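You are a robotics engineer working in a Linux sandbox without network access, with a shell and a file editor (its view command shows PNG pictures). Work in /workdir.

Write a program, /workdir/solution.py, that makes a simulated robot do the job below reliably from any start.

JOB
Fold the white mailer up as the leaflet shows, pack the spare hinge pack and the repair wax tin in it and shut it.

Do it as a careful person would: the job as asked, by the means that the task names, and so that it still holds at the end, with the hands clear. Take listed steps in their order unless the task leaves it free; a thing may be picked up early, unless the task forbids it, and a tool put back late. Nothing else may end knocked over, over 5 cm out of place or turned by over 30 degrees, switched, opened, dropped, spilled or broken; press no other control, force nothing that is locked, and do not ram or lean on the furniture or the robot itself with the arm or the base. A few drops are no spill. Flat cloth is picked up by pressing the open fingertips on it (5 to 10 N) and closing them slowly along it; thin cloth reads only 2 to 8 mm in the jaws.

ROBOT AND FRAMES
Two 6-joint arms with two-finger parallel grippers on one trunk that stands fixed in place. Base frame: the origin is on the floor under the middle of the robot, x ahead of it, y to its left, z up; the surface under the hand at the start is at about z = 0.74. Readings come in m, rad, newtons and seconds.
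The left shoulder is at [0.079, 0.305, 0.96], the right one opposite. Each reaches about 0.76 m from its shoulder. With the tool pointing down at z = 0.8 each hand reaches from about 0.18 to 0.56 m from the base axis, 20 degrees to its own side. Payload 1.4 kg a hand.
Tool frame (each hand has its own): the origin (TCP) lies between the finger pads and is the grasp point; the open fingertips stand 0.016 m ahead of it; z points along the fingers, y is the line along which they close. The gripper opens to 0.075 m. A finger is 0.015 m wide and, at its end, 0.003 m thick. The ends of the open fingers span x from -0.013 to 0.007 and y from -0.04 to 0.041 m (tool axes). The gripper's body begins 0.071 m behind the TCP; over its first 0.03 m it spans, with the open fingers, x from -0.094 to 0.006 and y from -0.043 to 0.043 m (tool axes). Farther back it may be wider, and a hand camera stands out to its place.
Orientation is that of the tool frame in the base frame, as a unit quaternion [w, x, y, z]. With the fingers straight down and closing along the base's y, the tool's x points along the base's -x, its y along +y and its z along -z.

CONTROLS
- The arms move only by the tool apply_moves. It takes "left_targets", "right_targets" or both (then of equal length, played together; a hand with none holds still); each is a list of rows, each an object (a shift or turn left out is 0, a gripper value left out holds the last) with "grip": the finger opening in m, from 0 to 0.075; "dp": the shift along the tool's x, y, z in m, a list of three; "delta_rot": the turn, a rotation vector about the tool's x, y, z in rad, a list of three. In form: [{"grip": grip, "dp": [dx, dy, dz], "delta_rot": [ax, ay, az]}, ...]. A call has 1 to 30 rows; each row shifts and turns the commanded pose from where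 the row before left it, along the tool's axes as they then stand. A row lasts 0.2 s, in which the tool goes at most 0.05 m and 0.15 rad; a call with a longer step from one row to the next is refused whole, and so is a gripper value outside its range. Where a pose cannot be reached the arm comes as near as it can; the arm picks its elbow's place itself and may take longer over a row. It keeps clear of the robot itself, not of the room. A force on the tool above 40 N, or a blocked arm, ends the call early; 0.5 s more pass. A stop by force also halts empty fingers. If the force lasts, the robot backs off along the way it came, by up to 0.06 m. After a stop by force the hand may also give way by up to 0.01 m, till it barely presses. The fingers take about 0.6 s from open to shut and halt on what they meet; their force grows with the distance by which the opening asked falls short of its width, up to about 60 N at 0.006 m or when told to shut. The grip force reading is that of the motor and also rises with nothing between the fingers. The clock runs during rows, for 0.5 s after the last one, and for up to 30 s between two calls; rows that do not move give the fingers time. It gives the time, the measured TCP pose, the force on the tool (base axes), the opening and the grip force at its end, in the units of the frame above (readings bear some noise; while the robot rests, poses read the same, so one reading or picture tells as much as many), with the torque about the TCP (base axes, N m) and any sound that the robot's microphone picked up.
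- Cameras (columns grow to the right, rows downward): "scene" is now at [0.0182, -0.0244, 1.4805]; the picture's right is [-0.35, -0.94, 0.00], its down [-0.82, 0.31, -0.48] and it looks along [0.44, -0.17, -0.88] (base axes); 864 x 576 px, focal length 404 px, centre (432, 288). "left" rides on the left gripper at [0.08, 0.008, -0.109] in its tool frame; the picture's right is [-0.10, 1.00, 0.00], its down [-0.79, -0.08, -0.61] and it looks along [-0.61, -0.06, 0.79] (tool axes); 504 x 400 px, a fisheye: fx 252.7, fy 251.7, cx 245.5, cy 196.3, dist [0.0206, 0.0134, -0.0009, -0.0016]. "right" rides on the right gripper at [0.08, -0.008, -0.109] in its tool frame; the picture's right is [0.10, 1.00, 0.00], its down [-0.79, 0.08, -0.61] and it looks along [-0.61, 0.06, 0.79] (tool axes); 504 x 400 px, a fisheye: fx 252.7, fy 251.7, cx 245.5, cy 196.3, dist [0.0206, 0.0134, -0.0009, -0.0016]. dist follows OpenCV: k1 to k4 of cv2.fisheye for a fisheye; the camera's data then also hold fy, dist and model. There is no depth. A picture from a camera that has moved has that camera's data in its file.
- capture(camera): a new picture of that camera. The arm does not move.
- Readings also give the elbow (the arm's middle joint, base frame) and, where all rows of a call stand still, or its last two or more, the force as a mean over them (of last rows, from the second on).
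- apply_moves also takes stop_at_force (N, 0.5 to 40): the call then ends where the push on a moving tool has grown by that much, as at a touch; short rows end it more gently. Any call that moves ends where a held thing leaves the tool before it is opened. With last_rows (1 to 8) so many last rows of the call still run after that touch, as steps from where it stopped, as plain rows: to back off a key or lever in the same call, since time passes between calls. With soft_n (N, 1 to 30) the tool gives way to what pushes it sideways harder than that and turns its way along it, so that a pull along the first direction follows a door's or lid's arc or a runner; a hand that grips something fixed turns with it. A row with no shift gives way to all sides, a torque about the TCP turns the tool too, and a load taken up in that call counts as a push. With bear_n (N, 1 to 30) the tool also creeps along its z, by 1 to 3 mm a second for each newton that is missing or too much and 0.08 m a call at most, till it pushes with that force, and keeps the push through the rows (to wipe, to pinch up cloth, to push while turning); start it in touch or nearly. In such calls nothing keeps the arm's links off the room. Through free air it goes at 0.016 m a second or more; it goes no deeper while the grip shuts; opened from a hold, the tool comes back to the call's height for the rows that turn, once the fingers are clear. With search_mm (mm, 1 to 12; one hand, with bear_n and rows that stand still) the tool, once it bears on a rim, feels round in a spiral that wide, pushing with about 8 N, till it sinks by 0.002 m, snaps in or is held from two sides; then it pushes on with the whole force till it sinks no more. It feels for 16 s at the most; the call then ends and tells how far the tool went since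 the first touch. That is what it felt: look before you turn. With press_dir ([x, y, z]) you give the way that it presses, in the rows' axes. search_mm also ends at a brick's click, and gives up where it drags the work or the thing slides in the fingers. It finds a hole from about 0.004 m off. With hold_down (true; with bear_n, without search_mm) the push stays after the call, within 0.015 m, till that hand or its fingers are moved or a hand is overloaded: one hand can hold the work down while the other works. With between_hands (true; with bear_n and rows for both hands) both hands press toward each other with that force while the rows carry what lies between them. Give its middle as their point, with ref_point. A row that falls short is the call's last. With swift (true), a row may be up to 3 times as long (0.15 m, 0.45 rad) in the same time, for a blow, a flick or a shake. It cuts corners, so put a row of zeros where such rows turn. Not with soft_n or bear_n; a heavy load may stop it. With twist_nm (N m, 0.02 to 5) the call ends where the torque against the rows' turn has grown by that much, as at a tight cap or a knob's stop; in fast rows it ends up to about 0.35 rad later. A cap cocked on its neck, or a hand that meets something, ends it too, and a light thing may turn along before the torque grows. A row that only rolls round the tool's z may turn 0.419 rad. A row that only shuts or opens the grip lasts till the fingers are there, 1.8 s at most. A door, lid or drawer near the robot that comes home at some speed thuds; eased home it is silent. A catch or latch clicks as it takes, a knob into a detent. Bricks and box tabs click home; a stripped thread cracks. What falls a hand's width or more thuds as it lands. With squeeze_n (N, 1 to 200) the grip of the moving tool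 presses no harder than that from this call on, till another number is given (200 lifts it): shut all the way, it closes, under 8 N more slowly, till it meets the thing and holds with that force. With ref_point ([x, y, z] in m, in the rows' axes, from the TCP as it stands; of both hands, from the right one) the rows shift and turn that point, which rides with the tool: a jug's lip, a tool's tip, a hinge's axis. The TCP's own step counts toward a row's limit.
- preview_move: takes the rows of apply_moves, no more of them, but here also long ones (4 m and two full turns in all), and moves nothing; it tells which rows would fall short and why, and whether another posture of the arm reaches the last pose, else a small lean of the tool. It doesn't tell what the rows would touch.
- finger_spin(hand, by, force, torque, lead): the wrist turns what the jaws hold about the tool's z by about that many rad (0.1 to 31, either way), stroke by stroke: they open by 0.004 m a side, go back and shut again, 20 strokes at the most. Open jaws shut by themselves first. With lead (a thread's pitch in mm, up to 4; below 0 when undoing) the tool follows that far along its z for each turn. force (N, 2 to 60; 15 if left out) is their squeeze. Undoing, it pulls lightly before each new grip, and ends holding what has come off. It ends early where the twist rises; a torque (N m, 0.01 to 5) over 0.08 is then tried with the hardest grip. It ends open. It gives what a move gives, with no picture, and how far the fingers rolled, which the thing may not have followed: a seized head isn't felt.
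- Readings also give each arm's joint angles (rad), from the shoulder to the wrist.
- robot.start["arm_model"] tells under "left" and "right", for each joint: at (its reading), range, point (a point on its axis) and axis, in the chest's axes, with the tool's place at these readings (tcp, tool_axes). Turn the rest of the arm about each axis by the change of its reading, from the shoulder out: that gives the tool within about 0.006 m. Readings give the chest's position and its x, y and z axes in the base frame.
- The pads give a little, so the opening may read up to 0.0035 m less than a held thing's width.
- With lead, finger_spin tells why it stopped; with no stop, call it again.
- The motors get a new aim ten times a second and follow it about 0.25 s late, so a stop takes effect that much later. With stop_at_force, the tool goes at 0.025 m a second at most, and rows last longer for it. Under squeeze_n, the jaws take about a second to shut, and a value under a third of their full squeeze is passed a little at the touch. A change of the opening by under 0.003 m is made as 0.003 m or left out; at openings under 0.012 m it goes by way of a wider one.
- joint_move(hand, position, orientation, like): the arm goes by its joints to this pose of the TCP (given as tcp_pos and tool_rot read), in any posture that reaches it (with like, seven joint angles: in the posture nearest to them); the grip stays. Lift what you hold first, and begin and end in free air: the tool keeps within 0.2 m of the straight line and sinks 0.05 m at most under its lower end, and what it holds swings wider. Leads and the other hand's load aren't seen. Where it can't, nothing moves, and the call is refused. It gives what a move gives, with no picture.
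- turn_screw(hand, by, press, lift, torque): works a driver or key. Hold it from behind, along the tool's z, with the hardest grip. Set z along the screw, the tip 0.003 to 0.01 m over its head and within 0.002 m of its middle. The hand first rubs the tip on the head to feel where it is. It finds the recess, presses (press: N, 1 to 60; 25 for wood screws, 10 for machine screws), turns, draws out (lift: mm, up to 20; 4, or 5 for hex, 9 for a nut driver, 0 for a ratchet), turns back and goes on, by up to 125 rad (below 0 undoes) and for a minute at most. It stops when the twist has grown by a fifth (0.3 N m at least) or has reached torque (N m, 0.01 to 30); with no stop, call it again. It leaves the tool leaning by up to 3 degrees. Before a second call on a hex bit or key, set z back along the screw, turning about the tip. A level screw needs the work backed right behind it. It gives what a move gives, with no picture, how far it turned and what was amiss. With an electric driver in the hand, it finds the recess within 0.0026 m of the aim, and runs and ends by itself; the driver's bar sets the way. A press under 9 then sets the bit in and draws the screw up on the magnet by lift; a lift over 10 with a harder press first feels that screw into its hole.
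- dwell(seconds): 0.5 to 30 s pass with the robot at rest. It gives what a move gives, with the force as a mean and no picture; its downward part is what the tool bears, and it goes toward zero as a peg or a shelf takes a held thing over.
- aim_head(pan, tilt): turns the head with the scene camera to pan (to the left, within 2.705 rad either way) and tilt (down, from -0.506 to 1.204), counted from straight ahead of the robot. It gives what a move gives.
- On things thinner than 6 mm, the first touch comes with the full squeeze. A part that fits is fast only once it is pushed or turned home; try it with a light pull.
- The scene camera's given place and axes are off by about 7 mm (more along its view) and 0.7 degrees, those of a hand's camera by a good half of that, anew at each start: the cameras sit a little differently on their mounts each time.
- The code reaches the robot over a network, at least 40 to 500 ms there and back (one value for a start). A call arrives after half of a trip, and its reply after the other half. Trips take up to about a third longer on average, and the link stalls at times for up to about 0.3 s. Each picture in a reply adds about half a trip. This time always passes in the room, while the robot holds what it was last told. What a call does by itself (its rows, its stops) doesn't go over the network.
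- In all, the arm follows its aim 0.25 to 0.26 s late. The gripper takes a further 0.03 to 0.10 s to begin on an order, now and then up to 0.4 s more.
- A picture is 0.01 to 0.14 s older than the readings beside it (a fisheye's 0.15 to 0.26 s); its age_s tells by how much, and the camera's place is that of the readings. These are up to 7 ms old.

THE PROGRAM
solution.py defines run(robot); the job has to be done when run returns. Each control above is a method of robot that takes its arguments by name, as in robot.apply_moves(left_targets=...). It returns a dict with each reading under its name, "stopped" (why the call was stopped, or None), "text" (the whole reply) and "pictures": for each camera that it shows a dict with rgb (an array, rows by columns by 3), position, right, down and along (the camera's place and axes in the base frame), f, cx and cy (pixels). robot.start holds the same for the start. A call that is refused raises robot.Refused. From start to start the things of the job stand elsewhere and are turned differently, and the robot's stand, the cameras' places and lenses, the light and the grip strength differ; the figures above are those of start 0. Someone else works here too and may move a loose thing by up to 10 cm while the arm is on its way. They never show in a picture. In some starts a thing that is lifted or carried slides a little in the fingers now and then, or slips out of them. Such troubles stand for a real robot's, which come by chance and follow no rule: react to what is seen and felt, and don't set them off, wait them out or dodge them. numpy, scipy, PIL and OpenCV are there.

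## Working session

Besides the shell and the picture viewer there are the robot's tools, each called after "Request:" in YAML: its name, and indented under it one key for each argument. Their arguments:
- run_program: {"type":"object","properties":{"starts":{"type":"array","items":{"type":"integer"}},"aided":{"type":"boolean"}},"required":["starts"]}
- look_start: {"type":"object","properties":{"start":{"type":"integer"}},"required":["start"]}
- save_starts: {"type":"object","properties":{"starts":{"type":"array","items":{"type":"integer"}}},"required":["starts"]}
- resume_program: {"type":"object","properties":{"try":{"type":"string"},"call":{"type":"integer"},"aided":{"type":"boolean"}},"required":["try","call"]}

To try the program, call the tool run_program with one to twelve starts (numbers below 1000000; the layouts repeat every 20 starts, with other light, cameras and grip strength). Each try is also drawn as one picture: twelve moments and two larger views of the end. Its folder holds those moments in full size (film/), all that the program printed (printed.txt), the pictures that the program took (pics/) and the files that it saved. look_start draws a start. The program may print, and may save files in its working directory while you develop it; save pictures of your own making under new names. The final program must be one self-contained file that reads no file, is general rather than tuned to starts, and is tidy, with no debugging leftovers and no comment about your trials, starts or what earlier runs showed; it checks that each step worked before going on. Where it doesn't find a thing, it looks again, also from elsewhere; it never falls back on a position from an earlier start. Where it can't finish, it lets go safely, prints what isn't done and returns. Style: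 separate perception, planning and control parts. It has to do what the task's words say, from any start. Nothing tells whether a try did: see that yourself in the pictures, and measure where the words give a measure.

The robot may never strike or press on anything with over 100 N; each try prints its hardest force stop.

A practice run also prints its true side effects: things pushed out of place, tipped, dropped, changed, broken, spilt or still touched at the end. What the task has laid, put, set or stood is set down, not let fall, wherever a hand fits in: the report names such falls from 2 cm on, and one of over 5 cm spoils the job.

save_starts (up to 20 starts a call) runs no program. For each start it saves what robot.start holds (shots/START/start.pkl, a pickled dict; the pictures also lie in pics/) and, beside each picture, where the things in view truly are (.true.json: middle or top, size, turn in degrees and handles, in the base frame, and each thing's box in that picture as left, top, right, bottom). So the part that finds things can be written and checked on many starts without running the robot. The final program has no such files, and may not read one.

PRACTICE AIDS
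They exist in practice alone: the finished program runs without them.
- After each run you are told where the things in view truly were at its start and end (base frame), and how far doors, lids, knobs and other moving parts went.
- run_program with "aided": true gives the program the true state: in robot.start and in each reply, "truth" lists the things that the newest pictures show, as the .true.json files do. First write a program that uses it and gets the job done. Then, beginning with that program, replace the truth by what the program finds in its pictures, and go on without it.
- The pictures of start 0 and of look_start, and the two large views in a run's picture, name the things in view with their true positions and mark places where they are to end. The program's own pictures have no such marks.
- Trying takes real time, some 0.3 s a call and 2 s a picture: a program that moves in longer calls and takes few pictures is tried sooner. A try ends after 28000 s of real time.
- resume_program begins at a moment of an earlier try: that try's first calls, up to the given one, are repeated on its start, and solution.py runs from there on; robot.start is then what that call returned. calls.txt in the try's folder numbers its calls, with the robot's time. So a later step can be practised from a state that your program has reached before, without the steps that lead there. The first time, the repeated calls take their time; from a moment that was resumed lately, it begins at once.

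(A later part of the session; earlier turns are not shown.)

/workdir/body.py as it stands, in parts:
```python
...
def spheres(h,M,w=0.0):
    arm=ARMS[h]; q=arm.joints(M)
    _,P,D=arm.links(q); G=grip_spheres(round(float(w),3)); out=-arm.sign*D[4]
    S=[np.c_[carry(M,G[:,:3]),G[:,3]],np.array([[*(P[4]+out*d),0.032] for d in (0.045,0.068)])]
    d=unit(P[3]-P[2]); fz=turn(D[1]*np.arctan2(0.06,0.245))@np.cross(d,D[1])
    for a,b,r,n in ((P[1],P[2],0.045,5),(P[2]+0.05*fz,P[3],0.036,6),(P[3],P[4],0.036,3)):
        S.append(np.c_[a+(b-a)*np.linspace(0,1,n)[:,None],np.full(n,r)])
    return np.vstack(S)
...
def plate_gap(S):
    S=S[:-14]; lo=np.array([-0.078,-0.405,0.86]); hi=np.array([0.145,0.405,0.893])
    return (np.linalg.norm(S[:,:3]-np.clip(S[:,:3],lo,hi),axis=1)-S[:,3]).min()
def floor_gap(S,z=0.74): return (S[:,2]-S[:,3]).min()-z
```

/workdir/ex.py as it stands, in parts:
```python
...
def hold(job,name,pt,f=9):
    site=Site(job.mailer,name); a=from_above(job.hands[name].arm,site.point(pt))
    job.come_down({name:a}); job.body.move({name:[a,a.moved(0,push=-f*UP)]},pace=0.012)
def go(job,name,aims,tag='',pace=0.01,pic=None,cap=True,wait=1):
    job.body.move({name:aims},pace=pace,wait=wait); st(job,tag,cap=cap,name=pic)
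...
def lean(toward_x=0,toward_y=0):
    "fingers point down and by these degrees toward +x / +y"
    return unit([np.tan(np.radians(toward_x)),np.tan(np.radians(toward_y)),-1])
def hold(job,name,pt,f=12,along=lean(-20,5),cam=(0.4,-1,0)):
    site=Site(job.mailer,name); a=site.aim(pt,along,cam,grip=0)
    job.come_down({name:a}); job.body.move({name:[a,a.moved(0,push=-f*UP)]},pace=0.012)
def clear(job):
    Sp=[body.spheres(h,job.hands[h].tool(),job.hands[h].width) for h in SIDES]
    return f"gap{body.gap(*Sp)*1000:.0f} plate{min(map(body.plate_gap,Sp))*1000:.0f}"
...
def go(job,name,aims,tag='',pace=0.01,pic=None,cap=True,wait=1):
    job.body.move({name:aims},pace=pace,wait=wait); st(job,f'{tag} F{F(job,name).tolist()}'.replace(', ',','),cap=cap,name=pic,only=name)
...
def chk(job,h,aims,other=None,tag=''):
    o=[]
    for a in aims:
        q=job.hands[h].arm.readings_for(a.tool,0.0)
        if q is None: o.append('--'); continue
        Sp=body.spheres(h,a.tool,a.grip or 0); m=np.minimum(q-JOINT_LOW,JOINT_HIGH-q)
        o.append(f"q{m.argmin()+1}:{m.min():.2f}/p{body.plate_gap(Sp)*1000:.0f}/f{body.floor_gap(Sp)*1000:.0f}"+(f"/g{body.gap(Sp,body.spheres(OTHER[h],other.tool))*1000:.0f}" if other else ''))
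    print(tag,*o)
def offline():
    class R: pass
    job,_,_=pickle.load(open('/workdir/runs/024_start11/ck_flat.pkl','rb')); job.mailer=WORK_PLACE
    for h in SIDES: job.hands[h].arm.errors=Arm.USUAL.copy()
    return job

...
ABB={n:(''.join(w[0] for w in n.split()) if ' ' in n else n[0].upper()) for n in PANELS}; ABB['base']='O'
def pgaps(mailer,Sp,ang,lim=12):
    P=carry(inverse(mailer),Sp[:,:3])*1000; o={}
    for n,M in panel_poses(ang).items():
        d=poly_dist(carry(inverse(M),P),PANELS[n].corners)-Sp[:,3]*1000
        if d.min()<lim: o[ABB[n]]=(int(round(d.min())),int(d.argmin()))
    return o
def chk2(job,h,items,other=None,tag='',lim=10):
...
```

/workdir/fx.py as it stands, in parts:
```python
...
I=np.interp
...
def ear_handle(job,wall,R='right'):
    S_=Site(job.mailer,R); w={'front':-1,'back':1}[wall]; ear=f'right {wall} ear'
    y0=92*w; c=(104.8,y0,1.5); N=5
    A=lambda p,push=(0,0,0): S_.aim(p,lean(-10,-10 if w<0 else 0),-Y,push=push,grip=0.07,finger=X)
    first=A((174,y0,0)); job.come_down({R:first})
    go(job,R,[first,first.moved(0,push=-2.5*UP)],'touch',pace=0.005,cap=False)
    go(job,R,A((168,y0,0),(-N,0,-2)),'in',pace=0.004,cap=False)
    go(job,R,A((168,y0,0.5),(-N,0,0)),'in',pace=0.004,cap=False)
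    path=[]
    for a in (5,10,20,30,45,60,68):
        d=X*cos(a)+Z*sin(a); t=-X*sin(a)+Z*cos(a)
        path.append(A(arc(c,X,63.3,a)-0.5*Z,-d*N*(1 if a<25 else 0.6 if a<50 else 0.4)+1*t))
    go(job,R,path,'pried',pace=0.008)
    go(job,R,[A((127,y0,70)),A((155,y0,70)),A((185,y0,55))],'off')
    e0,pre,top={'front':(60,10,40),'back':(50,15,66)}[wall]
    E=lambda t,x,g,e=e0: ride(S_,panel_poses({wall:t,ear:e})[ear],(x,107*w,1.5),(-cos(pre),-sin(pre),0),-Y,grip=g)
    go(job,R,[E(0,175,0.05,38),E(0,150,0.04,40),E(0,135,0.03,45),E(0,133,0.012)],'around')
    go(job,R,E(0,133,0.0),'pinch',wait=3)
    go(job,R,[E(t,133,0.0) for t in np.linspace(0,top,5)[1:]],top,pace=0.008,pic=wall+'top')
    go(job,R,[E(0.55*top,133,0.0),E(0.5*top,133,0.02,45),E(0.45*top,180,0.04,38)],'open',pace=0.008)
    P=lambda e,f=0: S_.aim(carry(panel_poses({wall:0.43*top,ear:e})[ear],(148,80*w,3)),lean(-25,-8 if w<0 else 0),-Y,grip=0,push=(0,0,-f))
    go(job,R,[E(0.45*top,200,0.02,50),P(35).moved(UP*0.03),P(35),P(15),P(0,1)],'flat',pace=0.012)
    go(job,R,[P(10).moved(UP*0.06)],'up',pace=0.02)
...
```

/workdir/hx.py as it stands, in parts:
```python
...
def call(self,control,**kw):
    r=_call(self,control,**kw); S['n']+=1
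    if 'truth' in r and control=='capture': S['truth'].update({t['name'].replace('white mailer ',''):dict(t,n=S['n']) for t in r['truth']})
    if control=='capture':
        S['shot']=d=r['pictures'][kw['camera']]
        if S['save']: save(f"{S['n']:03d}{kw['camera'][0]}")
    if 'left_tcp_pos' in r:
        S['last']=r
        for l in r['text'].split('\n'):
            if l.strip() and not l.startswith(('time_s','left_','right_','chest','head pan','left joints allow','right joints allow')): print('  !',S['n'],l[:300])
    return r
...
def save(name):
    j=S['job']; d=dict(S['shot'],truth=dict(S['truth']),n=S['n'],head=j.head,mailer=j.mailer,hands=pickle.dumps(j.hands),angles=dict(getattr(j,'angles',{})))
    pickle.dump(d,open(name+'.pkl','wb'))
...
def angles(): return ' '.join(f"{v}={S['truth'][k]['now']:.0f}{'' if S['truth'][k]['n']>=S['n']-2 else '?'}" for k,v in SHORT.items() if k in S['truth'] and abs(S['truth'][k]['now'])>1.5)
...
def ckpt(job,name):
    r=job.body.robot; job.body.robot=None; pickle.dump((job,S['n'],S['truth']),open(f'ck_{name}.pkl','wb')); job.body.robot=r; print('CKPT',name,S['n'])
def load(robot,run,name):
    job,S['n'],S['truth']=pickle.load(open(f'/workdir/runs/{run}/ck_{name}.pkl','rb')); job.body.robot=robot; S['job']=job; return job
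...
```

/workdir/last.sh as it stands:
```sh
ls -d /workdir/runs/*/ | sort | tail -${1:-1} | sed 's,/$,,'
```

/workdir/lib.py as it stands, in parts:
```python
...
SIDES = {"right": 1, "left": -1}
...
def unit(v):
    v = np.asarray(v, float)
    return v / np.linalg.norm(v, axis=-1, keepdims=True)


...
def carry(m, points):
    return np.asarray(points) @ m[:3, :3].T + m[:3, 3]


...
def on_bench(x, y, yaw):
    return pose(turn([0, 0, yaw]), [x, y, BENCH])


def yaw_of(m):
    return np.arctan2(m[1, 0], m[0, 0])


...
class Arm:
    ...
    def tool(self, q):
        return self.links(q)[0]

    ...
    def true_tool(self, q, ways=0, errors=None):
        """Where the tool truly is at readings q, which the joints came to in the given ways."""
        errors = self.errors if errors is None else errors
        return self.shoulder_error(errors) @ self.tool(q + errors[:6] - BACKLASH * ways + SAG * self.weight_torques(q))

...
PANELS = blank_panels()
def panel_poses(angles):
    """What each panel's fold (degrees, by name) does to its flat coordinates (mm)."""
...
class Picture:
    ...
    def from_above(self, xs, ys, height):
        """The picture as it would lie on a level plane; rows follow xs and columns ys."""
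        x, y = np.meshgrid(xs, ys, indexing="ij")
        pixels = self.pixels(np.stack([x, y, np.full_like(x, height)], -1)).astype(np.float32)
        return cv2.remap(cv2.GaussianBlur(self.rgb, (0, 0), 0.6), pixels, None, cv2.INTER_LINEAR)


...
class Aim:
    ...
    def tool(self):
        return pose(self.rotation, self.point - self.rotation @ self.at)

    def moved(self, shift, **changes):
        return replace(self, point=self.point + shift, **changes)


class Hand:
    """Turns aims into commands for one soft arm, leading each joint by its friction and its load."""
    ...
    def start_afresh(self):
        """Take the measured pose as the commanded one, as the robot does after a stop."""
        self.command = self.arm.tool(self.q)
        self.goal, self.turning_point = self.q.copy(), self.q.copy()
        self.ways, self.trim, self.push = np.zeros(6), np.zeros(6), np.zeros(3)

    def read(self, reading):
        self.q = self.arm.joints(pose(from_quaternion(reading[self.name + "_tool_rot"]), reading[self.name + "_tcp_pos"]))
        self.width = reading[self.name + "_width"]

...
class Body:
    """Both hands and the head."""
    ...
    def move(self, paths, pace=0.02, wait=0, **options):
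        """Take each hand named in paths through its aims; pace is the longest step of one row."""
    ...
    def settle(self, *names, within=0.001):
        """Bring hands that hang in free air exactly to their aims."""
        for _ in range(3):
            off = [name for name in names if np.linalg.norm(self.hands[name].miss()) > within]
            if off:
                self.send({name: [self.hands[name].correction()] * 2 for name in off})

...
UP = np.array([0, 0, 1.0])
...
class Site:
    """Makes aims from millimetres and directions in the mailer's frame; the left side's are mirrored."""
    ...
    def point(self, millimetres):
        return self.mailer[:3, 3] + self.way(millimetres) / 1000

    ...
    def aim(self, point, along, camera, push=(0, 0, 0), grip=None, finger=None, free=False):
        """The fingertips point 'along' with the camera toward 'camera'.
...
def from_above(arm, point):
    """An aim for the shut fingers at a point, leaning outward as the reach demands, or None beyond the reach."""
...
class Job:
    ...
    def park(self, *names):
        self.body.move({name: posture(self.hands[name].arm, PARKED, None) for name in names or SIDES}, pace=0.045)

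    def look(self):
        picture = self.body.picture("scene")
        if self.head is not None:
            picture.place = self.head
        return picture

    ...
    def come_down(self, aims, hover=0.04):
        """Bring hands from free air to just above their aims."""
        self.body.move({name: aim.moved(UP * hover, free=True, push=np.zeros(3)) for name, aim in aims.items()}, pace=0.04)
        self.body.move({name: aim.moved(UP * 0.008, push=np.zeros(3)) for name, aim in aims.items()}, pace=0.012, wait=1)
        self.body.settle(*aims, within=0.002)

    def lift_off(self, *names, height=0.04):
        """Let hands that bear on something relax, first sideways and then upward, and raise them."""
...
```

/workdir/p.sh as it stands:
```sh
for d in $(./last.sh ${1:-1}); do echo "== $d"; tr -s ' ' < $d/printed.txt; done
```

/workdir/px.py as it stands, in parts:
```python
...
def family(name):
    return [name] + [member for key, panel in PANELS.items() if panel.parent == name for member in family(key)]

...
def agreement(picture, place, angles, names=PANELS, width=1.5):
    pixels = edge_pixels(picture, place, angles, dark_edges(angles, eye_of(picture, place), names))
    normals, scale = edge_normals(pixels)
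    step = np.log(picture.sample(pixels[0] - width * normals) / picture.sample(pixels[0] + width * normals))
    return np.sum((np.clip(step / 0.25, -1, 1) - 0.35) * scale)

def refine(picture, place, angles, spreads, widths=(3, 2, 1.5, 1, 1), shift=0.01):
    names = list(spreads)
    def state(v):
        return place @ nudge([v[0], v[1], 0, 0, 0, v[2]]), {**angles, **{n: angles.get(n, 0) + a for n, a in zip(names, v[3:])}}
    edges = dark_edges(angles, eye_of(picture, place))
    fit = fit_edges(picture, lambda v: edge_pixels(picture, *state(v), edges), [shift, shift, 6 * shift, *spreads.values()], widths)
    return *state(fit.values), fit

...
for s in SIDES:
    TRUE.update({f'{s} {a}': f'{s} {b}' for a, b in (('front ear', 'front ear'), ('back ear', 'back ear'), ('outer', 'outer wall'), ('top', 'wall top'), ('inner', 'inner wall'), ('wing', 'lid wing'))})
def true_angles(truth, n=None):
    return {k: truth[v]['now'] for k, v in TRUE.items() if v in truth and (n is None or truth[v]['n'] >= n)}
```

View /workdir/tmp/a.png

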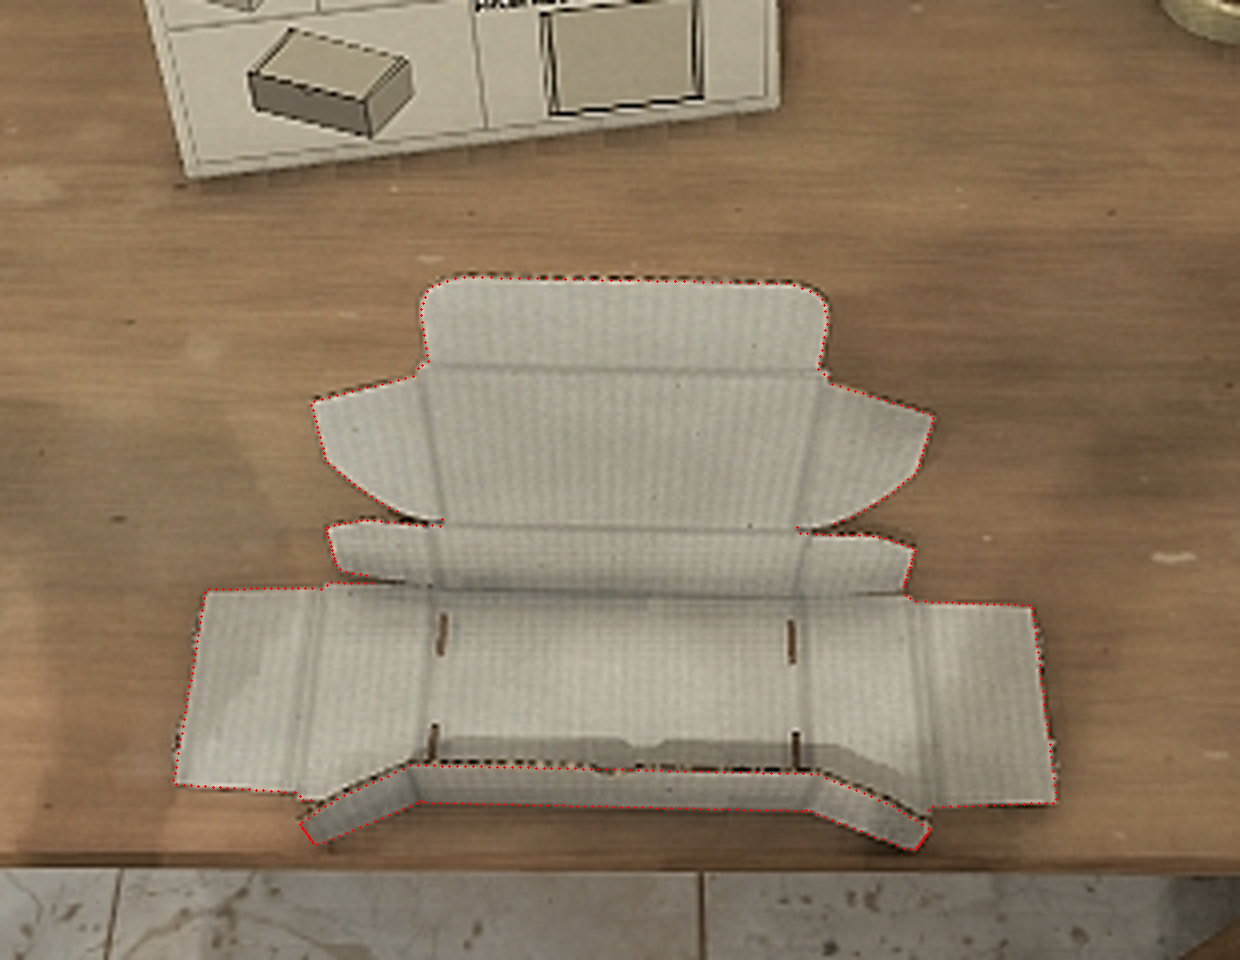

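```bash
cd /workdir
cat > gx.py <<'E'
from fx import *
from px import *
def measure(job,tag='',**loose):
    loose={k.replace('_',' '):v for k,v in loose.items()}
    P=job.look(); A=dict({k:0.0 for k in PANELS if k!='base'},**getattr(job,'angles',{})); pl=job.mailer
    save('m%d'%S['n'])
    pl,_,f=refine(P,pl,A,{},(6,4,2.5,1.5),0.02)
    for _ in range(2):
        for n,(lo,hi) in loose.items():
            A[n]=max(np.arange(lo,hi+1,3.0),key=lambda a:agreement(P,pl,{**A,n:a},family(n),2))
    for w in ((3,2,1.5),(1.5,1,1)): pl,A,f=refine(P,pl,A,{k:5 for k in A},w)
    job.mailer,job.angles=pl,A; T=true_angles(S['truth'],S['n']); m=S['truth'].get('white mailer')
    print(S['n'],'M',tag,f"{pl[0,3]*1000:.0f},{pl[1,3]*1000:.0f},{np.degrees(yaw_of(pl)):.1f} (true {m['centre'][0]*1000:.0f},{m['centre'][1]*1000:.0f},{m['yaw']:.0f}) ok{f.matched.mean():.2f}",
          ' '.join(f"{ABB[k]}={a:.0f}"+(f"({T[k]:.0f})" if k in T else '') for k,a in A.items() if abs(a)>3 or abs(T.get(k,0))>3))
def shift(job,target,force=6):
    first,last={},{}
    for h in SIDES:
        first[h],last[h]=(from_above(job.hands[h].arm,Site(m,h).point((205,-15,3))) for m in (job.mailer,target))
    job.come_down(first); pull={h:force*(0.6*unit(last[h].point-first[h].point)-UP) for h in SIDES}
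    job.body.move({h:[first[h],first[h].moved(0,push=-UP*force),first[h].moved(0,push=pull[h]),last[h].moved(0,push=pull[h])] for h in SIDES},pace=0.008,wait=1)
    st(job,'shifted',cap=False); job.lift_off(*SIDES,height=0.08); job.park(); job.mailer=target
def ear_pose(job,R,wall,e): return panel_poses({wall:job.angles[wall],f'right {wall} ear':e})[f'right {wall} ear']
def front_ear(job,R):
    S_=Site(job.mailer,R); e0=job.angles[R+' front ear']
    def W(e,f=1):
        M=ear_pose(job,R,'front',e)
        return S_.aim(carry(M,[104.8+I(e,[30,150],[45,38]),-(66.4+40),-I(e,[90,150],[4,0])]),lean(-8,0),X,grip=I(e,[110,170],[0.065,0.014]),finger=Y,push=M[:3,2]*f)
    first=W(e0-25,0); job.come_down({R:first},hover=0.06); go(job,R,first,'before',pic='e0')
    for es in ((e0,0,20,40),(60,80,100),(120,135,150),(160,170)): go(job,R,[W(e) for e in es],es[-1],pic=f'e{es[-1]}',wait=2)
    go(job,R,[W(150,0),W(120,0),W(90,0),W(70,0),W(70,0).moved(UP*0.06)],'up',pace=0.015)
def back_ear(job,R):
    S_=Site(job.mailer,R); e0=job.angles[R+' back ear']
    def W(e,f=1):
        M=ear_pose(job,R,'back',e)
        return S_.aim(carry(M,[104.8+I(e,[0,90],[52,45]),66.4+26,-3]),lean(I(e,[0,70,130],[-38,-28,-8]),I(e,[0,60,130],[0,18,32])),(I(e,[0,90],[0.0,1]),I(e,[0,90],[-1,-0.2]),0),grip=0,push=M[:3,2]*f)
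    first=W(e0-20,0); back=-first.rotation[:,2]*0.07
    job.body.move({R:first.moved(back,free=True)},pace=0.04); go(job,R,first,'before',pic='b0')
    for es in ((e0,15,30,45),(60,80,100),(120,135,150),(160,168)): go(job,R,[W(e) for e in es],es[-1],pic=f'b{es[-1]}',wait=2)
    last=W(70,0); go(job,R,[W(150,0),W(120,0),W(90,0),last,last.moved(-last.rotation[:,2]*0.07)],'up',pace=0.015)
E
cat > solution.py <<'E'
import sys; sys.path.insert(0,'/workdir')
from gx import *
@guard
def run(robot):
    job=load(robot,'043_start11','walls'); job.angles={'front':85,'back':85}
    ears={f'{s}_{w}_ear':(-60,120) for s in SIDES for w in ('front','back')}
    measure(job,front=(70,100),back=(70,100),**ears)
    shift(job,on_bench(0.39,0,-np.pi/2)); measure(job); ckpt(job,'shifted')
    hold(job,'left',(80,-15,3),10,along=lean(-28,20),cam=(0.3,-1,0))
    front_ear(job,'right'); back_ear(job,'right')
    job.lift_off('left',height=0.09); job.park(); measure(job,**ears); ckpt(job,'ears1')
E
python - <<'E'
import sys; sys.path.insert(0,'/workdir')
from gx import *
job=offline(); job.mailer=on_bench(0.39,0,-np.pi/2); SL=Site(job.mailer,'left')
chk2(job,'left',[('hold',SL.aim((80,-15,3),lean(-28,20),(0.3,-1,0),grip=0),dict(front=88,back=84))],lim=30)
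E
```

```text
   hold q3:0.79 p90 f25 O-1:f4 F20:f68 lw29:body lfe21:f68 lo17:f14 [0.5, 0.5, 2.3, -0.2, 1.3, 0.3]
```

Request:
resume_program:
  try: "043_start11"
  call: 211
  aided: true

```text
start 11: the program ran to its end; ended at 437 s after 16 calls; force stops 0; side effects: spares box is still touched; picture: runs/044_start11/film.png
truly, at the start (base frame, m): white mailer middle [0.395, 0.06, 0.741], turned -97.0 degrees; spare hinge pack middle [0.352, 0.373, 0.75], turned -128.0 degrees; white mailer inside top [0.399, 0.06, 0.743], turned -97.0 degrees; repair wax tin middle [0.491, -0.223, 0.749], turned -63.0 degrees; white mailer left front ear middle [0.315, 0.207, 0.741], turned to -0.0 degrees (shut 90.0, open 0.0); white mailer front wall middle [0.297, 0.073, 0.741], turned to 0.0 degrees (shut 90.0, open 0.0); white mailer left outer wall middle [0.413, 0.2, 0.741], turned to 0.0 degrees (shut 90.0, open 0.0); white mailer left wall top middle [0.418, 0.236, 0.741], turned to 0.0 degrees (shut 90.0, open 0.0); white mailer left inner wall middle [0.422, 0.271, 0.741], turned to 0.0 degrees (shut 90.0, open 0.0); white mailer left back ear middle [0.509, 0.181, 0.741], turned to 0.0 degrees (shut 90.0, open 0.0); white mailer right front ear middle [0.28, -0.061, 0.741], turned to -0.0 degrees (shut 90.0, open 0.0); white mailer back wall middle [0.493, 0.048, 0.741], turned to -0.0 degrees (shut 90.0, open 0.0); white mailer right outer wall middle [0.376, -0.079, 0.741], turned to 0.0 degrees (shut 90.0, open 0.0); white mailer right inner wall middle [0.367, -0.15, 0.741], turned to 0.0 degrees (shut 90.0, open 0.0); white mailer right wall top middle [0.372, -0.115, 0.741], turned to 0.0 degrees (shut 90.0, open 0.0);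 white mailer right back ear middle [0.474, -0.086, 0.741], turned to 0.0 degrees (shut 90.0, open 0.0)
truly, at the end (base frame, m): white mailer middle [0.365, -0.006, 0.741], turned -91.0 degrees; spare hinge pack middle [0.416, 0.424, 0.75], turned -124.0 degrees; white mailer inside top [0.369, -0.006, 0.743], turned -91.0 degrees; repair wax tin middle [0.403, -0.443, 0.749], turned -94.0 degrees; white mailer left outer wall middle [0.367, 0.135, 0.742], turned to 0.0 degrees (shut 90.0, open 0.0); white mailer left front ear middle [0.286, 0.126, 0.772], turned to -25.3 degrees (shut 90.0, open 0.0); white mailer right front ear middle [0.286, -0.138, 0.772], turned to -20.7 degrees (shut 90.0, open 0.0); white mailer left wall top middle [0.367, 0.171, 0.742], turned to -0.1 degrees (shut 90.0, open 0.0); white mailer front wall middle [0.298, -0.006, 0.774], turned to 87.9 degrees (shut 90.0, open 0.0); white mailer left back ear middle [0.446, 0.127, 0.77], turned to -9.2 degrees (shut 90.0, open 0.0); white mailer left inner wall middle [0.367, 0.206, 0.742], turned to 0.1 degrees (shut 90.0, open 0.0); white mailer back wall middle [0.441, -0.007, 0.773], turned to 74.2 degrees (shut 90.0, open 0.0); white mailer right outer wall middle [0.364, -0.147, 0.742], turned to 0.0 degrees (shut 90.0, open 0.0); white mailer right wall top middle [0.364, -0.183, 0.742], turned to -0.1 degrees (shut 90.0, open 0.0); white mailer left lid wing middle [0.468, 0.114, 0.868], turned to 0.9 degrees (shut 90.0, open 0.0); white mailer right inner wall middle [0.363, -0.218, 0.742], turned to 0.1 degrees (shut 90.0, open 0.0)
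truly, parts that move: white mailer left front ear turns from 90 (shut) to 0 (open) degrees: -0 at the start, -25.4 to -0 on the way, -25.3 at the end; white mailer front wall turns from 90 (shut) to 0 (open) degrees: 0 at the start, 0 to 88.1 on the way, 87.9 at the end; white mailer left outer wall turns from 90 (shut) to 0 (open) degrees: 0 at the start, -0.1 to 4.3 on the way, 0 at the end; white mailer left wall top turns from 90 (shut) to 0 (open) degrees: 0 at the start, -0.4 to 2.9 on the way, -0.1 at the end; white mailer left inner wall turns from 90 (shut) to 0 (open) degrees: 0 at the start, -0.3 to 3 on the way, 0.1 at the end; white mailer left back ear turns from 90 (shut) to 0 (open) degrees: 0 at the start, -24.1 to 1.1 on the way, -9.2 at the end; white mailer right front ear turns from 90 (shut) to 0 (open) degrees: -0 at the start, -20.7 to -0 on the way, -20.7 at the end; white mailer back wall turns from 90 (shut) to 0 (open) degrees: -0 at the start, -0 to 147.3 on the way, 74.2 at the end
```

```bash
cd /workdir && sh p.sh
```

```text
== /workdir/runs/044_start11
212 M 355,-4,-91.2 (true 353,-8,-91) ok0.88 F=87 B=84 rfe=-21(-21) rbe=-3(-3) lfe=-25(-25) lbe=-9
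 ! 218 the right forearm leant on something, up to 5 N
218 shifted R[198,27,2]m[-3,3,-1] L[-205,18,4]m[4,2,1] | 
 ! 219 the right forearm leant on something, up to 6 N
221 M 368,-2,-90.7 (true 365,-6,-91) ok0.88 F=87 B=75 rfe=-21(-21) rbe=-3 lfe=-25(-25) lbe=-9
CKPT shifted 221
 ! 227 right hand out of reach, approached as far as the arm can: row 5 (row 5: the arm would meet the robot's body; short by 0.01 m and 0.0 rad)
TROUBLE 227 a move was cut short: out of reach ['run:10', 'front_ear:28', 'come_down:794', 'move:613']
 
```

```bash
cd /workdir && cat > mock.py <<'E'
"""offline dry run: prints clearances of every move"""
import gx, ex, hx, fx
from gx import *
REC={h:[] for h in SIDES}; IGN=set(); LIM=[12]
_lead=Hand.lead
def lead(self,q):
    REC[self.name].append((self.arm.true_tool(q),self.grip,q)); return _lead(self,q)
def send(self,steps,**k):
    job=S['job']; n=max(map(len,REC.values())); worst={}
    def note(k,v,what=''):
        if k not in worst or v<worst[k][0]: worst[k]=(v,what)
    for i in range(n):
        Sp={h:body.spheres(h,*(REC[h][min(i,len(REC[h])-1)][:2] if REC[h] else (hand.tool(),hand.grip))) for h,hand in self.hands.items()}
        note('hands',body.gap(*Sp.values())*1000-5)
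        for h in steps:
            q=REC[h][min(i,len(REC[h])-1)][2]; m=np.minimum(q-JOINT_LOW,JOINT_HIGH-q); note(h[0]+'q',m.min()*100,f'q{m.argmin()+1}')
            note(h[0]+'plate',body.plate_gap(Sp[h])*1000-15); note(h[0]+'floor',body.floor_gap(Sp[h][Sp[h][:,3]>.0075])*1000+5)
            for p,(d,j) in pgaps(job.mailer,Sp[h],getattr(job,'angles',{}),LIM[0]).items():
                if p not in IGN and (d<0 or body.NAMES[j] not in('f4','f14','f26')) and not(p=='O' and d>-5): note(h[0]+':'+p,d,body.NAMES[j]+f'@{i}/{n}')
    off={'hands':5,'rplate':15,'lplate':15,'rfloor':-5,'lfloor':-5}
    f=traceback.extract_stack(); where=' '.join(f'{x.name}:{x.lineno}' for x in f if x.name not in('<module>','send','move','run','go'))
    out=' '.join(f'{k}={v+off.get(k,0):.0f}{w and "("+w+")"}' for k,(v,w) in worst.items() if v<LIM[0])
    if out: print('  ',where,'|',out)
    for h in steps: REC[h].clear(); self.hands[h].q=self.hands[h].goal.copy(); self.hands[h].width=self.hands[h].grip
def mock(x=0.39,**angles):
    Hand.lead=lead; Body.send=send; Body.settle=lambda *a,**k:None
    def go(job,name,aims,tag='',pace=0.01,pic=None,cap=True,wait=1): job.body.move({name:aims},pace=pace)
    for m in (gx,ex,fx): m.go=go; m.st=lambda *a,**k:None
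    gx.measure=lambda *a,**k:None
    job=offline(); S['job']=job; job.mailer=on_bench(x,0,-np.pi/2); job.angles=dict({k:0 for k in PANELS},**{k.replace('_',' '):v for k,v in angles.items()})
    for hand in job.hands.values(): hand.q=np.array(PARKED); hand.start_afresh()
    return job
E
python - <<'E'
import re
s=open('/workdir/gx.py').read()
a=s.index('def shift'); b=s.index('def ear_pose')
s=s[:a]+'''def shift(job,target,R='right'):
    M=PP('front',front=job.angles['front'])
    G=lambda m,g: Site(m,R).aim(carry(M,[30,-108,1.5]),lean(-5,0),X,grip=g)
    job.come_down({R:G(job.mailer,0.03)},hover=0.06); go(job,R,[G(job.mailer,0.03),G(job.mailer,0)],'pinch',wait=3,cap=False)
    go(job,R,G(target,0),'moved',cap=False); job.body.settle(R); job.mailer=target
    go(job,R,[G(target,0.03),G(target,0.03).moved(UP*0.06)],'up',cap=False); job.park(R)
'''+s[b:]
open('/workdir/gx.py','w').write(s)
E
cat > tmp/t4.py <<'E'
import sys; sys.path.insert(0,'/workdir')
from mock import *
job=mock(0.355,front=88,back=84,right_front_ear=-40,left_front_ear=-40,right_back_ear=-25,left_back_ear=-25)
shift(job,on_bench(0.39,0,-np.pi/2))
hold(job,'left',(80,-15,3),10,along=lean(-28,20),cam=(0.3,-1,0))
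IGN.add('rfe'); front_ear(job,'right'); IGN.clear(); job.angles['right front ear']=90;  IGN.add('rbe'); back_ear(job,'right')
job.lift_off('left',height=0.09); job.park()
E
python tmp/t4.py
```

```text
   shift:18 | r:F=-4(f14@2/3)
   shift:19 | r:F=-2(f26@0/4)
   back_ear:36 | r:L=1(body@4/9) r:rw=-8(f68@3/9) r:T=3(body@4/9)
   back_ear:37 | r:rw=-12(body@12/15)
   back_ear:37 | r:rw=-8(body@2/13) r:rfe=7(f38@12/13)
   back_ear:37 | r:rfe=6(f38@0/8)
   back_ear:38 | r:rfe=7(f38@3/15)
```

```bash
cd /workdir && python - <<'E'
s=open('/workdir/gx.py').read()
s=s.replace("lean(I(e,[0,70,130],[-38,-28,-8]),I(e,[0,60,130],[0,18,32])),(I(e,[0,90],[0.0,1]),I(e,[0,90],[-1,-0.2]),0)","lean(I(e,[30,80,130],[-46,-34,-8]),I(e,[0,60,130],[0,28,32])),(I(e,[45,130],[0.0,1]),I(e,[45,130],[-1,-0.2]),0)")
s=s.replace("job.body.move({R:first.moved(back,free=True)},pace=0.04)","job.body.move({R:[first.moved(back+S_.way((0.03,-0.12,0.03)),free=True),first.moved(back)]},pace=0.04)")
open('/workdir/gx.py','w').write(s)
E
python tmp/t4.py
```

```text
   shift:18 | r:F=-4(f14@2/3)
   shift:19 | r:F=-2(f26@0/4)
   back_ear:37 | r:rfe=6(f38@17/18)
   back_ear:37 | r:rfe=5(f38@0/9)
   back_ear:38 | r:rfe=6(f38@4/19)
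```

Request:
resume_program:
  try: "043_start11"
  call: 211
  aided: true

```text
start 11: the program ran to its end; ended at 504 s after 51 calls; force stops 0; side effects: none; picture: runs/045_start11/film.png
truly, at the start (base frame, m): white mailer middle [0.395, 0.06, 0.741], turned -97.0 degrees; spare hinge pack middle [0.352, 0.373, 0.75], turned -128.0 degrees; white mailer inside top [0.399, 0.06, 0.743], turned -97.0 degrees; repair wax tin middle [0.491, -0.223, 0.749], turned -63.0 degrees; white mailer left front ear middle [0.315, 0.207, 0.741], turned to -0.0 degrees (shut 90.0, open 0.0); white mailer front wall middle [0.297, 0.073, 0.741], turned to 0.0 degrees (shut 90.0, open 0.0); white mailer left outer wall middle [0.413, 0.2, 0.741], turned to 0.0 degrees (shut 90.0, open 0.0); white mailer left wall top middle [0.418, 0.236, 0.741], turned to 0.0 degrees (shut 90.0, open 0.0); white mailer left inner wall middle [0.422, 0.271, 0.741], turned to 0.0 degrees (shut 90.0, open 0.0); white mailer left back ear middle [0.509, 0.181, 0.741], turned to 0.0 degrees (shut 90.0, open 0.0); white mailer right front ear middle [0.28, -0.061, 0.741], turned to -0.0 degrees (shut 90.0, open 0.0); white mailer back wall middle [0.493, 0.048, 0.741], turned to -0.0 degrees (shut 90.0, open 0.0); white mailer right outer wall middle [0.376, -0.079, 0.741], turned to 0.0 degrees (shut 90.0, open 0.0); white mailer right inner wall middle [0.367, -0.15, 0.741], turned to 0.0 degrees (shut 90.0, open 0.0); white mailer right wall top middle [0.372, -0.115, 0.741], turned to 0.0 degrees (shut 90.0, open 0.0); white mailer right back ear middle [0.474, -0.086, 0.741], turned to 0.0 degrees (shut 90.0, open 0.0)
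truly, at the end (base frame, m): white mailer middle [0.401, -0.003, 0.741], turned -82.0 degrees; spare hinge pack middle [0.416, 0.424, 0.75], turned -124.0 degrees; white mailer inside top [0.405, -0.002, 0.743], turned -82.0 degrees; repair wax tin middle [0.403, -0.443, 0.749], turned -94.0 degrees; white mailer left inner wall middle [0.371, 0.207, 0.742], turned to 0.3 degrees (shut 90.0, open 0.0); white mailer right front ear middle [0.351, -0.146, 0.773], turned to -3.1 degrees (shut 90.0, open 0.0); white mailer right inner wall middle [0.431, -0.213, 0.743], turned to 0.8 degrees (shut 90.0, open 0.0); white mailer left wall top middle [0.376, 0.172, 0.742], turned to -0.4 degrees (shut 90.0, open 0.0); white mailer right wall top middle [0.426, -0.178, 0.742], turned to 0.9 degrees (shut 90.0, open 0.0); white mailer left front ear middle [0.302, 0.116, 0.772], turned to -25.3 degrees (shut 90.0, open 0.0)
truly, parts that move: white mailer left front ear turns from 90 (shut) to 0 (open) degrees: -0 at the start, -25.3 to -0 on the way, -25.3 at the end; white mailer front wall turns from 90 (shut) to 0 (open) degrees: 0 at the start, 0 to 104.6 on the way, 88.2 at the end; white mailer left outer wall turns from 90 (shut) to 0 (open) degrees: 0 at the start, 0 to 0.2 on the way, 0.1 at the end; white mailer left wall top turns from 90 (shut) to 0 (open) degrees: 0 at the start, -0.4 to 0 on the way, -0.4 at the end; white mailer left inner wall turns from 90 (shut) to 0 (open) degrees: 0 at the start, 0 to 0.3 on the way, 0.3 at the end; white mailer left back ear turns from 90 (shut) to 0 (open) degrees: 0 at the start, -9.2 to 0 on the way, -9.2 at the end; white mailer right front ear turns from 90 (shut) to 0 (open) degrees: -0 at the start, -20.7 to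 8.7 on the way, -3.1 at the end; white mailer back wall turns from 90 (shut) to 0 (open) degrees: -0 at the start, -0 to 84.3 on the way, 78 at the end
```

```bash
cd /workdir && sh p.sh
```

```text
== /workdir/runs/045_start11
212 M 355,-4,-91.2 (true 353,-8,-91) ok0.90 F=87 B=84 rfe=-21(-21) rbe=-3(-3) lfe=-25(-25) lbe=-9
219 pinch F[2.7,-0.4,8.2] R[30,-67,48]m[0,1,5]w2.5 | 
220 moved F[3.2,-5.0,2.7] R[28,-43,48]m[1,-10,5]w2.5 | 
224 up F[-0.3,-0.7,-1.7] R[27,-50,91]m[-3,19,-12]w30.2 | 
226 M 389,1,-88.7 (true 387,-4,-88) ok0.88 F=87 B=79 rfe=-20(-21) rbe=-3 lfe=-25(-25) lbe=-9
CKPT shifted 226
236 before F[0.8,1.6,2.5] R[133,-105,40]m[0,-1,0]w64.9 | F=88 B=78 lfe=-25 lbe=-9 rfe=-21 rbe=-3? @387,-4,741,-88
238 40 F[3.0,-6.3,1.5] R[146,-53,41]m[4,-9,-1]w64.7 | F=104 B=78 lfe=-25 lbe=-9 rfe=9 rbe=-3? @387,-4,742,-88
240 100 F[8.5,-5.9,4.2] R[136,-55,42]m[34,-28,-2]w64.5 | F=105 B=78 lfe=-25 lbe=-9 rfe=9 rbe=-3? @388,-4,742,-88
242 150 F[3.7,-4.4,1.4] R[86,-60,43]m[14,-12,0]w30.4 | F=100 B=78 lfe=-25 lbe=-9 rfe=-3 rbe=-3 @389,-3,741,-87
244 170 F[0.4,-0.4,1.6] R[77,-68,40]m[10,-8,-2]w13.9 | F=94 B=78 lfe=-25 lbe=-9 rfe=-3 rbe=-3 @389,-3,741,-87
246 up F[-0.2,0.0,-3.6] R[120,-35,103]m[-5,-5,0]w65.3 | F=88 B=78 lfe=-25 lbe=-9 rfe=-3 rbe=-3 @401,-3,741,-82
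249 before F[0.4,0.8,2.0] R[152,96,23]m[1,0,1] | F=88 B=78 lfe=-25 lbe=-9 rfe=-3? rbe=-3 @401,-3,741,-82
251 45 F[1.0,4.1,-3.0] R[139,34,32]m[-3,-7,-1] | F=88 B=78 lfe=-25 lbe=-9 rfe=-3 rbe=-3 @401,-3,741,-82
253 100 F[-1.7,2.8,-2.0] R[96,27,37]m[-5,0,1] | F=88 B=78 lfe=-25 lbe=-9 rfe=-3 rbe=-3 @401,-3,741,-82
255 150 F[2.7,-2.8,0.5] R[64,50,36]m[-4,5,4] | F=88 B=78 lfe=-25 lbe=-9 rfe=-3 rbe=-3 @401,-3,741,-82
257 168 F[3.5,-4.5,1.4] R[59,61,34]m[-3,3,4] | F=88 B=78 lfe=-25 lbe=-9 rfe=-3 rbe=-3 @401,-3,741,-82
259 up F[-1.0,4.0,-2.6] R[164,1,86]m[1,-1,-1] | F=88 B=78 lfe=-25 lbe=-9 rfe=-3 rbe=-3 @401,-3,741,-82
262 M 403,2,-82.2 (true 401,-3,-82) ok0.89 F=87 B=79 rfe=-4(-3) rbe=-4 lfe=-26(-25) lbe=-9
CKPT ears1 262
 
```

```bash
cd /workdir && python - <<'E'
s=open('/workdir/gx.py').read()
a=s.index('def shift')
s=s[:a]+'''def take_wall(job,H,target=None,f=6):
    G=lambda m,g,t=job.angles['front'],push=(0,0,0): Site(m,H).aim(carry(PP('front',front=t),[62,-108,1.5]),lean(-25,0),X,grip=g,push=push)
    job.come_down({H:G(job.mailer,0.035)},hover=0.06); go(job,H,[G(job.mailer,0.035),G(job.mailer,0)],'pinch',wait=3,cap=False)
    if target is not None:
        go(job,H,[G(job.mailer,0).moved(UP*0.003),G(target,0).moved(UP*0.003)],'moved',cap=False,pace=0.006); job.mailer=target
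    go(job,H,[G(job.mailer,0),G(job.mailer,0,push=(0,0,-f))],'held',cap=False)
def let_go(job,H):
    hand=job.hands[H]; here=Aim(hand.tip(),hand.arm.true_tool(hand.goal)[:3,:3],hand.at)
    job.body.move({H:[here,here.moved(0,grip=0.035),here.moved(-here.rotation[:,2]*0.06)]},pace=0.012)
def ear_pose(job,R,wall,e): return panel_poses({wall:job.angles[wall],f'right {wall} ear':e})[f'right {wall} ear']
def front_ear(job,R):
    S_=Site(job.mailer,R); e0=job.angles[R+' front ear']
    def W(e,f=1):
        M=ear_pose(job,R,'front',e)
        return S_.aim(carry(M,[104.8+I(e,[30,150],[45,42]),-(66.4+36),-5]),lean(I(e,[0,90],[-8,-25]),0),X,grip=0,push=M[:3,2]*f*I(e,[0,160],[1.2,2]))
    first=W(e0-22,0); job.come_down({R:first},hover=0.06); go(job,R,first,'before',pic='e0')
    for es in ((e0,0,20,40),(60,80,100),(120,135,150),(160,170)): go(job,R,[W(e) for e in es],es[-1],pic=f'e{es[-1]}',wait=2)
    go(job,R,[W(150,0),W(120,0),W(90,0),W(65,0),W(65,0).moved(UP*0.06)],'up',pace=0.015)
def back_ear(job,R):
    S_=Site(job.mailer,R); e0=job.angles[R+' back ear']
    def W(e,f=1):
        M=ear_pose(job,R,'back',e)
        return S_.aim(carry(M,[104.8+I(e,[0,90],[50,45]),66.4+14,-I(e,[90,150],[8,3])]),lean(I(e,[30,80,130],[-46,-34,-18]),I(e,[0,60,130],[-3,24,32])),(I(e,[45,130],[0.0,1]),I(e,[45,130],[-1,-0.2]),0),grip=0,push=M[:3,2]*f*I(e,[0,160],[1.2,2]))
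    first=W(e0-18,0); back=-first.rotation[:,2]*0.07
    job.body.move({R:[first.moved(back+S_.way((0.03,-0.12,0.03)),free=True),first.moved(back)]},pace=0.04); go(job,R,first,'before',pic='b0')
    for es in ((e0,15,30,45),(60,80,100),(120,135,150),(160,168)): go(job,R,[W(e) for e in es],es[-1],pic=f'b{es[-1]}',wait=2)
    last=W(65,0); go(job,R,[W(150,0),W(120,0),W(90,0),last,last.moved(-last.rotation[:,2]*0.07)],'up',pace=0.015)
'''
open('/workdir/gx.py','w').write(s)
E
cat > tmp/t4.py <<'E'
import sys; sys.path.insert(0,'/workdir')
from mock import *
job=mock(0.355,front=88,back=80,right_front_ear=-40,left_front_ear=-40,right_back_ear=-25,left_back_ear=-25)
take_wall(job,'left',on_bench(0.39,0,-np.pi/2))
IGN.add('rbe'); back_ear(job,'right');  job.angles['right back ear']=90; IGN.clear()
IGN.add('rfe'); front_ear(job,'right')
let_go(job,'left'); job.park()
E
python tmp/t4.py
cat > solution.py <<'E'
import sys; sys.path.insert(0,'/workdir')
from gx import *
@guard
def run(robot):
    job=load(robot,'043_start11','walls'); job.angles={'front':85,'back':85}
    ears={f'{s}_{w}_ear':(-60,120) for s in SIDES for w in ('front','back')}
    measure(job,front=(70,100),back=(70,100),**ears)
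    take_wall(job,'left',on_bench(0.39,0,-np.pi/2)); measure(job); ckpt(job,'shifted')
    back_ear(job,'right'); front_ear(job,'right')
    let_go(job,'left'); job.park(); measure(job,**ears); ckpt(job,'ears1')
E
```

```text
   take_wall:17 | l:F=-4(f26@2/3)
   take_wall:19 | l:F=-4(f14@0/7)
   take_wall:20 | l:F=-4(f26@0/3)
   front_ear:31 | r:F=2(f38@1/2)
   let_go:23 | l:F=-4(f26@0/9)
```

Request:
resume_program:
  try: "043_start11"
  call: 211
  aided: true

```text
start 11: the program ran to its end; ended at 482 s after 40 calls; force stops 0; side effects: none; picture: runs/046_start11/film.png
truly, at the start (base frame, m): white mailer middle [0.395, 0.06, 0.741], turned -97.0 degrees; spare hinge pack middle [0.352, 0.373, 0.75], turned -128.0 degrees; white mailer inside top [0.399, 0.06, 0.743], turned -97.0 degrees; repair wax tin middle [0.491, -0.223, 0.749], turned -63.0 degrees; white mailer left front ear middle [0.315, 0.207, 0.741], turned to -0.0 degrees (shut 90.0, open 0.0); white mailer front wall middle [0.297, 0.073, 0.741], turned to 0.0 degrees (shut 90.0, open 0.0); white mailer left outer wall middle [0.413, 0.2, 0.741], turned to 0.0 degrees (shut 90.0, open 0.0); white mailer left wall top middle [0.418, 0.236, 0.741], turned to 0.0 degrees (shut 90.0, open 0.0); white mailer left inner wall middle [0.422, 0.271, 0.741], turned to 0.0 degrees (shut 90.0, open 0.0); white mailer left back ear middle [0.509, 0.181, 0.741], turned to 0.0 degrees (shut 90.0, open 0.0); white mailer right front ear middle [0.28, -0.061, 0.741], turned to -0.0 degrees (shut 90.0, open 0.0); white mailer back wall middle [0.493, 0.048, 0.741], turned to -0.0 degrees (shut 90.0, open 0.0); white mailer right outer wall middle [0.376, -0.079, 0.741],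 turned to 0.0 degrees (shut 90.0, open 0.0); white mailer right inner wall middle [0.367, -0.15, 0.741], turned to 0.0 degrees (shut 90.0, open 0.0); white mailer right wall top middle [0.372, -0.115, 0.741], turned to 0.0 degrees (shut 90.0, open 0.0); white mailer right back ear middle [0.474, -0.086, 0.741], turned to 0.0 degrees (shut 90.0, open 0.0)
truly, at the end (base frame, m): white mailer middle [0.385, -0.005, 0.741], turned -90.0 degrees; spare hinge pack middle [0.416, 0.424, 0.75], turned -124.0 degrees; white mailer inside top [0.389, -0.005, 0.743], turned -90.0 degrees; repair wax tin middle [0.403, -0.443, 0.749], turned -94.0 degrees; white mailer right inner wall middle [0.387, -0.218, 0.743], turned to 0.8 degrees (shut 90.0, open 0.0); white mailer left inner wall middle [0.383, 0.207, 0.742], turned to 0.3 degrees (shut 90.0, open 0.0); white mailer right wall top middle [0.387, -0.182, 0.742], turned to 1.2 degrees (shut 90.0, open 0.0); white mailer left front ear middle [0.304, 0.126, 0.772], turned to -25.3 degrees (shut 90.0, open 0.0); white mailer left wall top middle [0.384, 0.171, 0.742], turned to -0.4 degrees (shut 90.0, open 0.0); white mailer right outer wall middle [0.386, -0.146, 0.742], turned to 0.1 degrees (shut 90.0, open 0.0); white mailer right front ear middle [0.349, -0.108, 0.774], turned to 95.9 degrees (shut 90.0, open 0.0)
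truly, parts that move: white mailer left front ear turns from 90 (shut) to 0 (open) degrees: -0 at the start, -25.3 to -0 on the way, -25.3 at the end; white mailer front wall turns from 90 (shut) to 0 (open) degrees: 0 at the start, 0 to 90.5 on the way, 88.5 at the end; white mailer left outer wall turns from 90 (shut) to 0 (open) degrees: 0 at the start, 0 to 0.1 on the way, 0.1 at the end; white mailer left wall top turns from 90 (shut) to 0 (open) degrees: 0 at the start, -0.4 to 0 on the way, -0.4 at the end; white mailer left inner wall turns from 90 (shut) to 0 (open) degrees: 0 at the start, 0 to 0.3 on the way, 0.3 at the end; white mailer left back ear turns from 90 (shut) to 0 (open) degrees: 0 at the start, -9.2 to 0 on the way, -9.2 at the end; white mailer right front ear turns from 90 (shut) to 0 (open) degrees: -0 at the start, -20.7 to 172 on the way, 95.9 at the end; white mailer back wall turns from 90 (shut) to 0 (open) degrees: -0 at the start, -0 to 84.3 on the way, 73.9 at the end
```

```bash
cd /workdir && sh p.sh
```

```text
== /workdir/runs/046_start11
212 M 355,-4,-91.2 (true 353,-8,-91) ok0.90 F=87 B=84 rfe=-21(-21) rbe=-3(-3) lfe=-25(-25) lbe=-9
215 pinch F[-2.5,-0.8,4.1] L[-62,-69,41]m[-1,-1,-2]w2.3 | 
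216 moved F[-0.8,-2.8,-0.1] L[-62,-36,46]m[2,-1,0]w2.3 | 
217 held F[0.1,0.4,9.8] L[-62,-69,41]m[0,-1,-2]w2.3 | 
218 M 387,-2,-90.2 (true 384,-6,-90) ok0.73 F=89(90) B=83(82) rfe=-21(-21) rbe=-3 lfe=-25(-25) lbe=-9(-9)
CKPT shifted 218
221 before F[-0.2,0.5,1.8] R[149,95,13]m[1,0,1] | F=90 B=82 lfe=-25 lbe=-9 rfe=-21? rbe=-3 @384,-6,742,-90
223 45 F[1.2,3.9,-2.3] R[144,34,17]m[-1,-7,-1] | F=90 B=82 lfe=-25 lbe=-9 rfe=-21 rbe=50 @384,-6,742,-90
225 100 F[-0.6,3.6,-1.4] R[101,25,24]m[-4,3,3] | F=90 B=83 lfe=-25 lbe=-9 rfe=-21 rbe=104 @384,-6,742,-90
227 150 F[3.1,-3.7,2.0] R[63,49,25]m[-5,7,6] | F=90 B=75 lfe=-25 lbe=-9 rfe=-21 rbe=155 @384,-6,742,-90
229 168 F[0.8,-4.6,1.7] R[57,61,24]m[-4,7,7] | F=90 B=74 lfe=-25 lbe=-9? rfe=-21 rbe=169 @384,-6,742,-90
231 up F[-0.1,4.2,-3.3] R[173,6,72]m[0,0,0] | F=90 B=74 lfe=-25 lbe=-9 rfe=-21 rbe=92 @384,-6,742,-90
238 before F[0.4,0.4,2.8] R[133,-102,38]m[0,0,1] | F=90 B=74 lfe=-25 lbe=-9 rfe=-21 rbe=92 @384,-6,742,-90
240 40 F[2.0,-5.5,1.8] R[139,-45,40]m[-4,-2,2] | F=90 B=74 lfe=-25 lbe=-9 rfe=47 rbe=92 @386,-5,742,-89
242 100 F[4.3,-4.6,2.3] R[103,-29,39]m[-1,-6,1] | F=90 B=74 lfe=-25 lbe=-9 rfe=110 rbe=92 @386,-5,742,-89
244 150 F[-0.9,4.4,-1.1] R[71,-47,37]m[-1,-7,0] | F=90 B=74 lfe=-25 lbe=-9 rfe=165 rbe=92 @386,-5,742,-89
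246 170 F[-0.2,6.3,-1.8] R[69,-52,37]m[4,1,-1] | F=90 B=74 lfe=-25 lbe=-9 rfe=172 rbe=92 @385,-5,742,-89
248 up F[-0.3,-0.5,-2.7] R[129,-28,100]m[-1,2,2] | F=90 B=74 lfe=-25 lbe=-9 rfe=96 rbe=92 @385,-5,742,-90
251 M 388,-1,-89.8 (true 385,-5,-90) ok0.86 F=88 B=75 rfe=-2(96) rbe=93 lfe=-26(-25) lbe=-10
CKPT ears1 251
 
```

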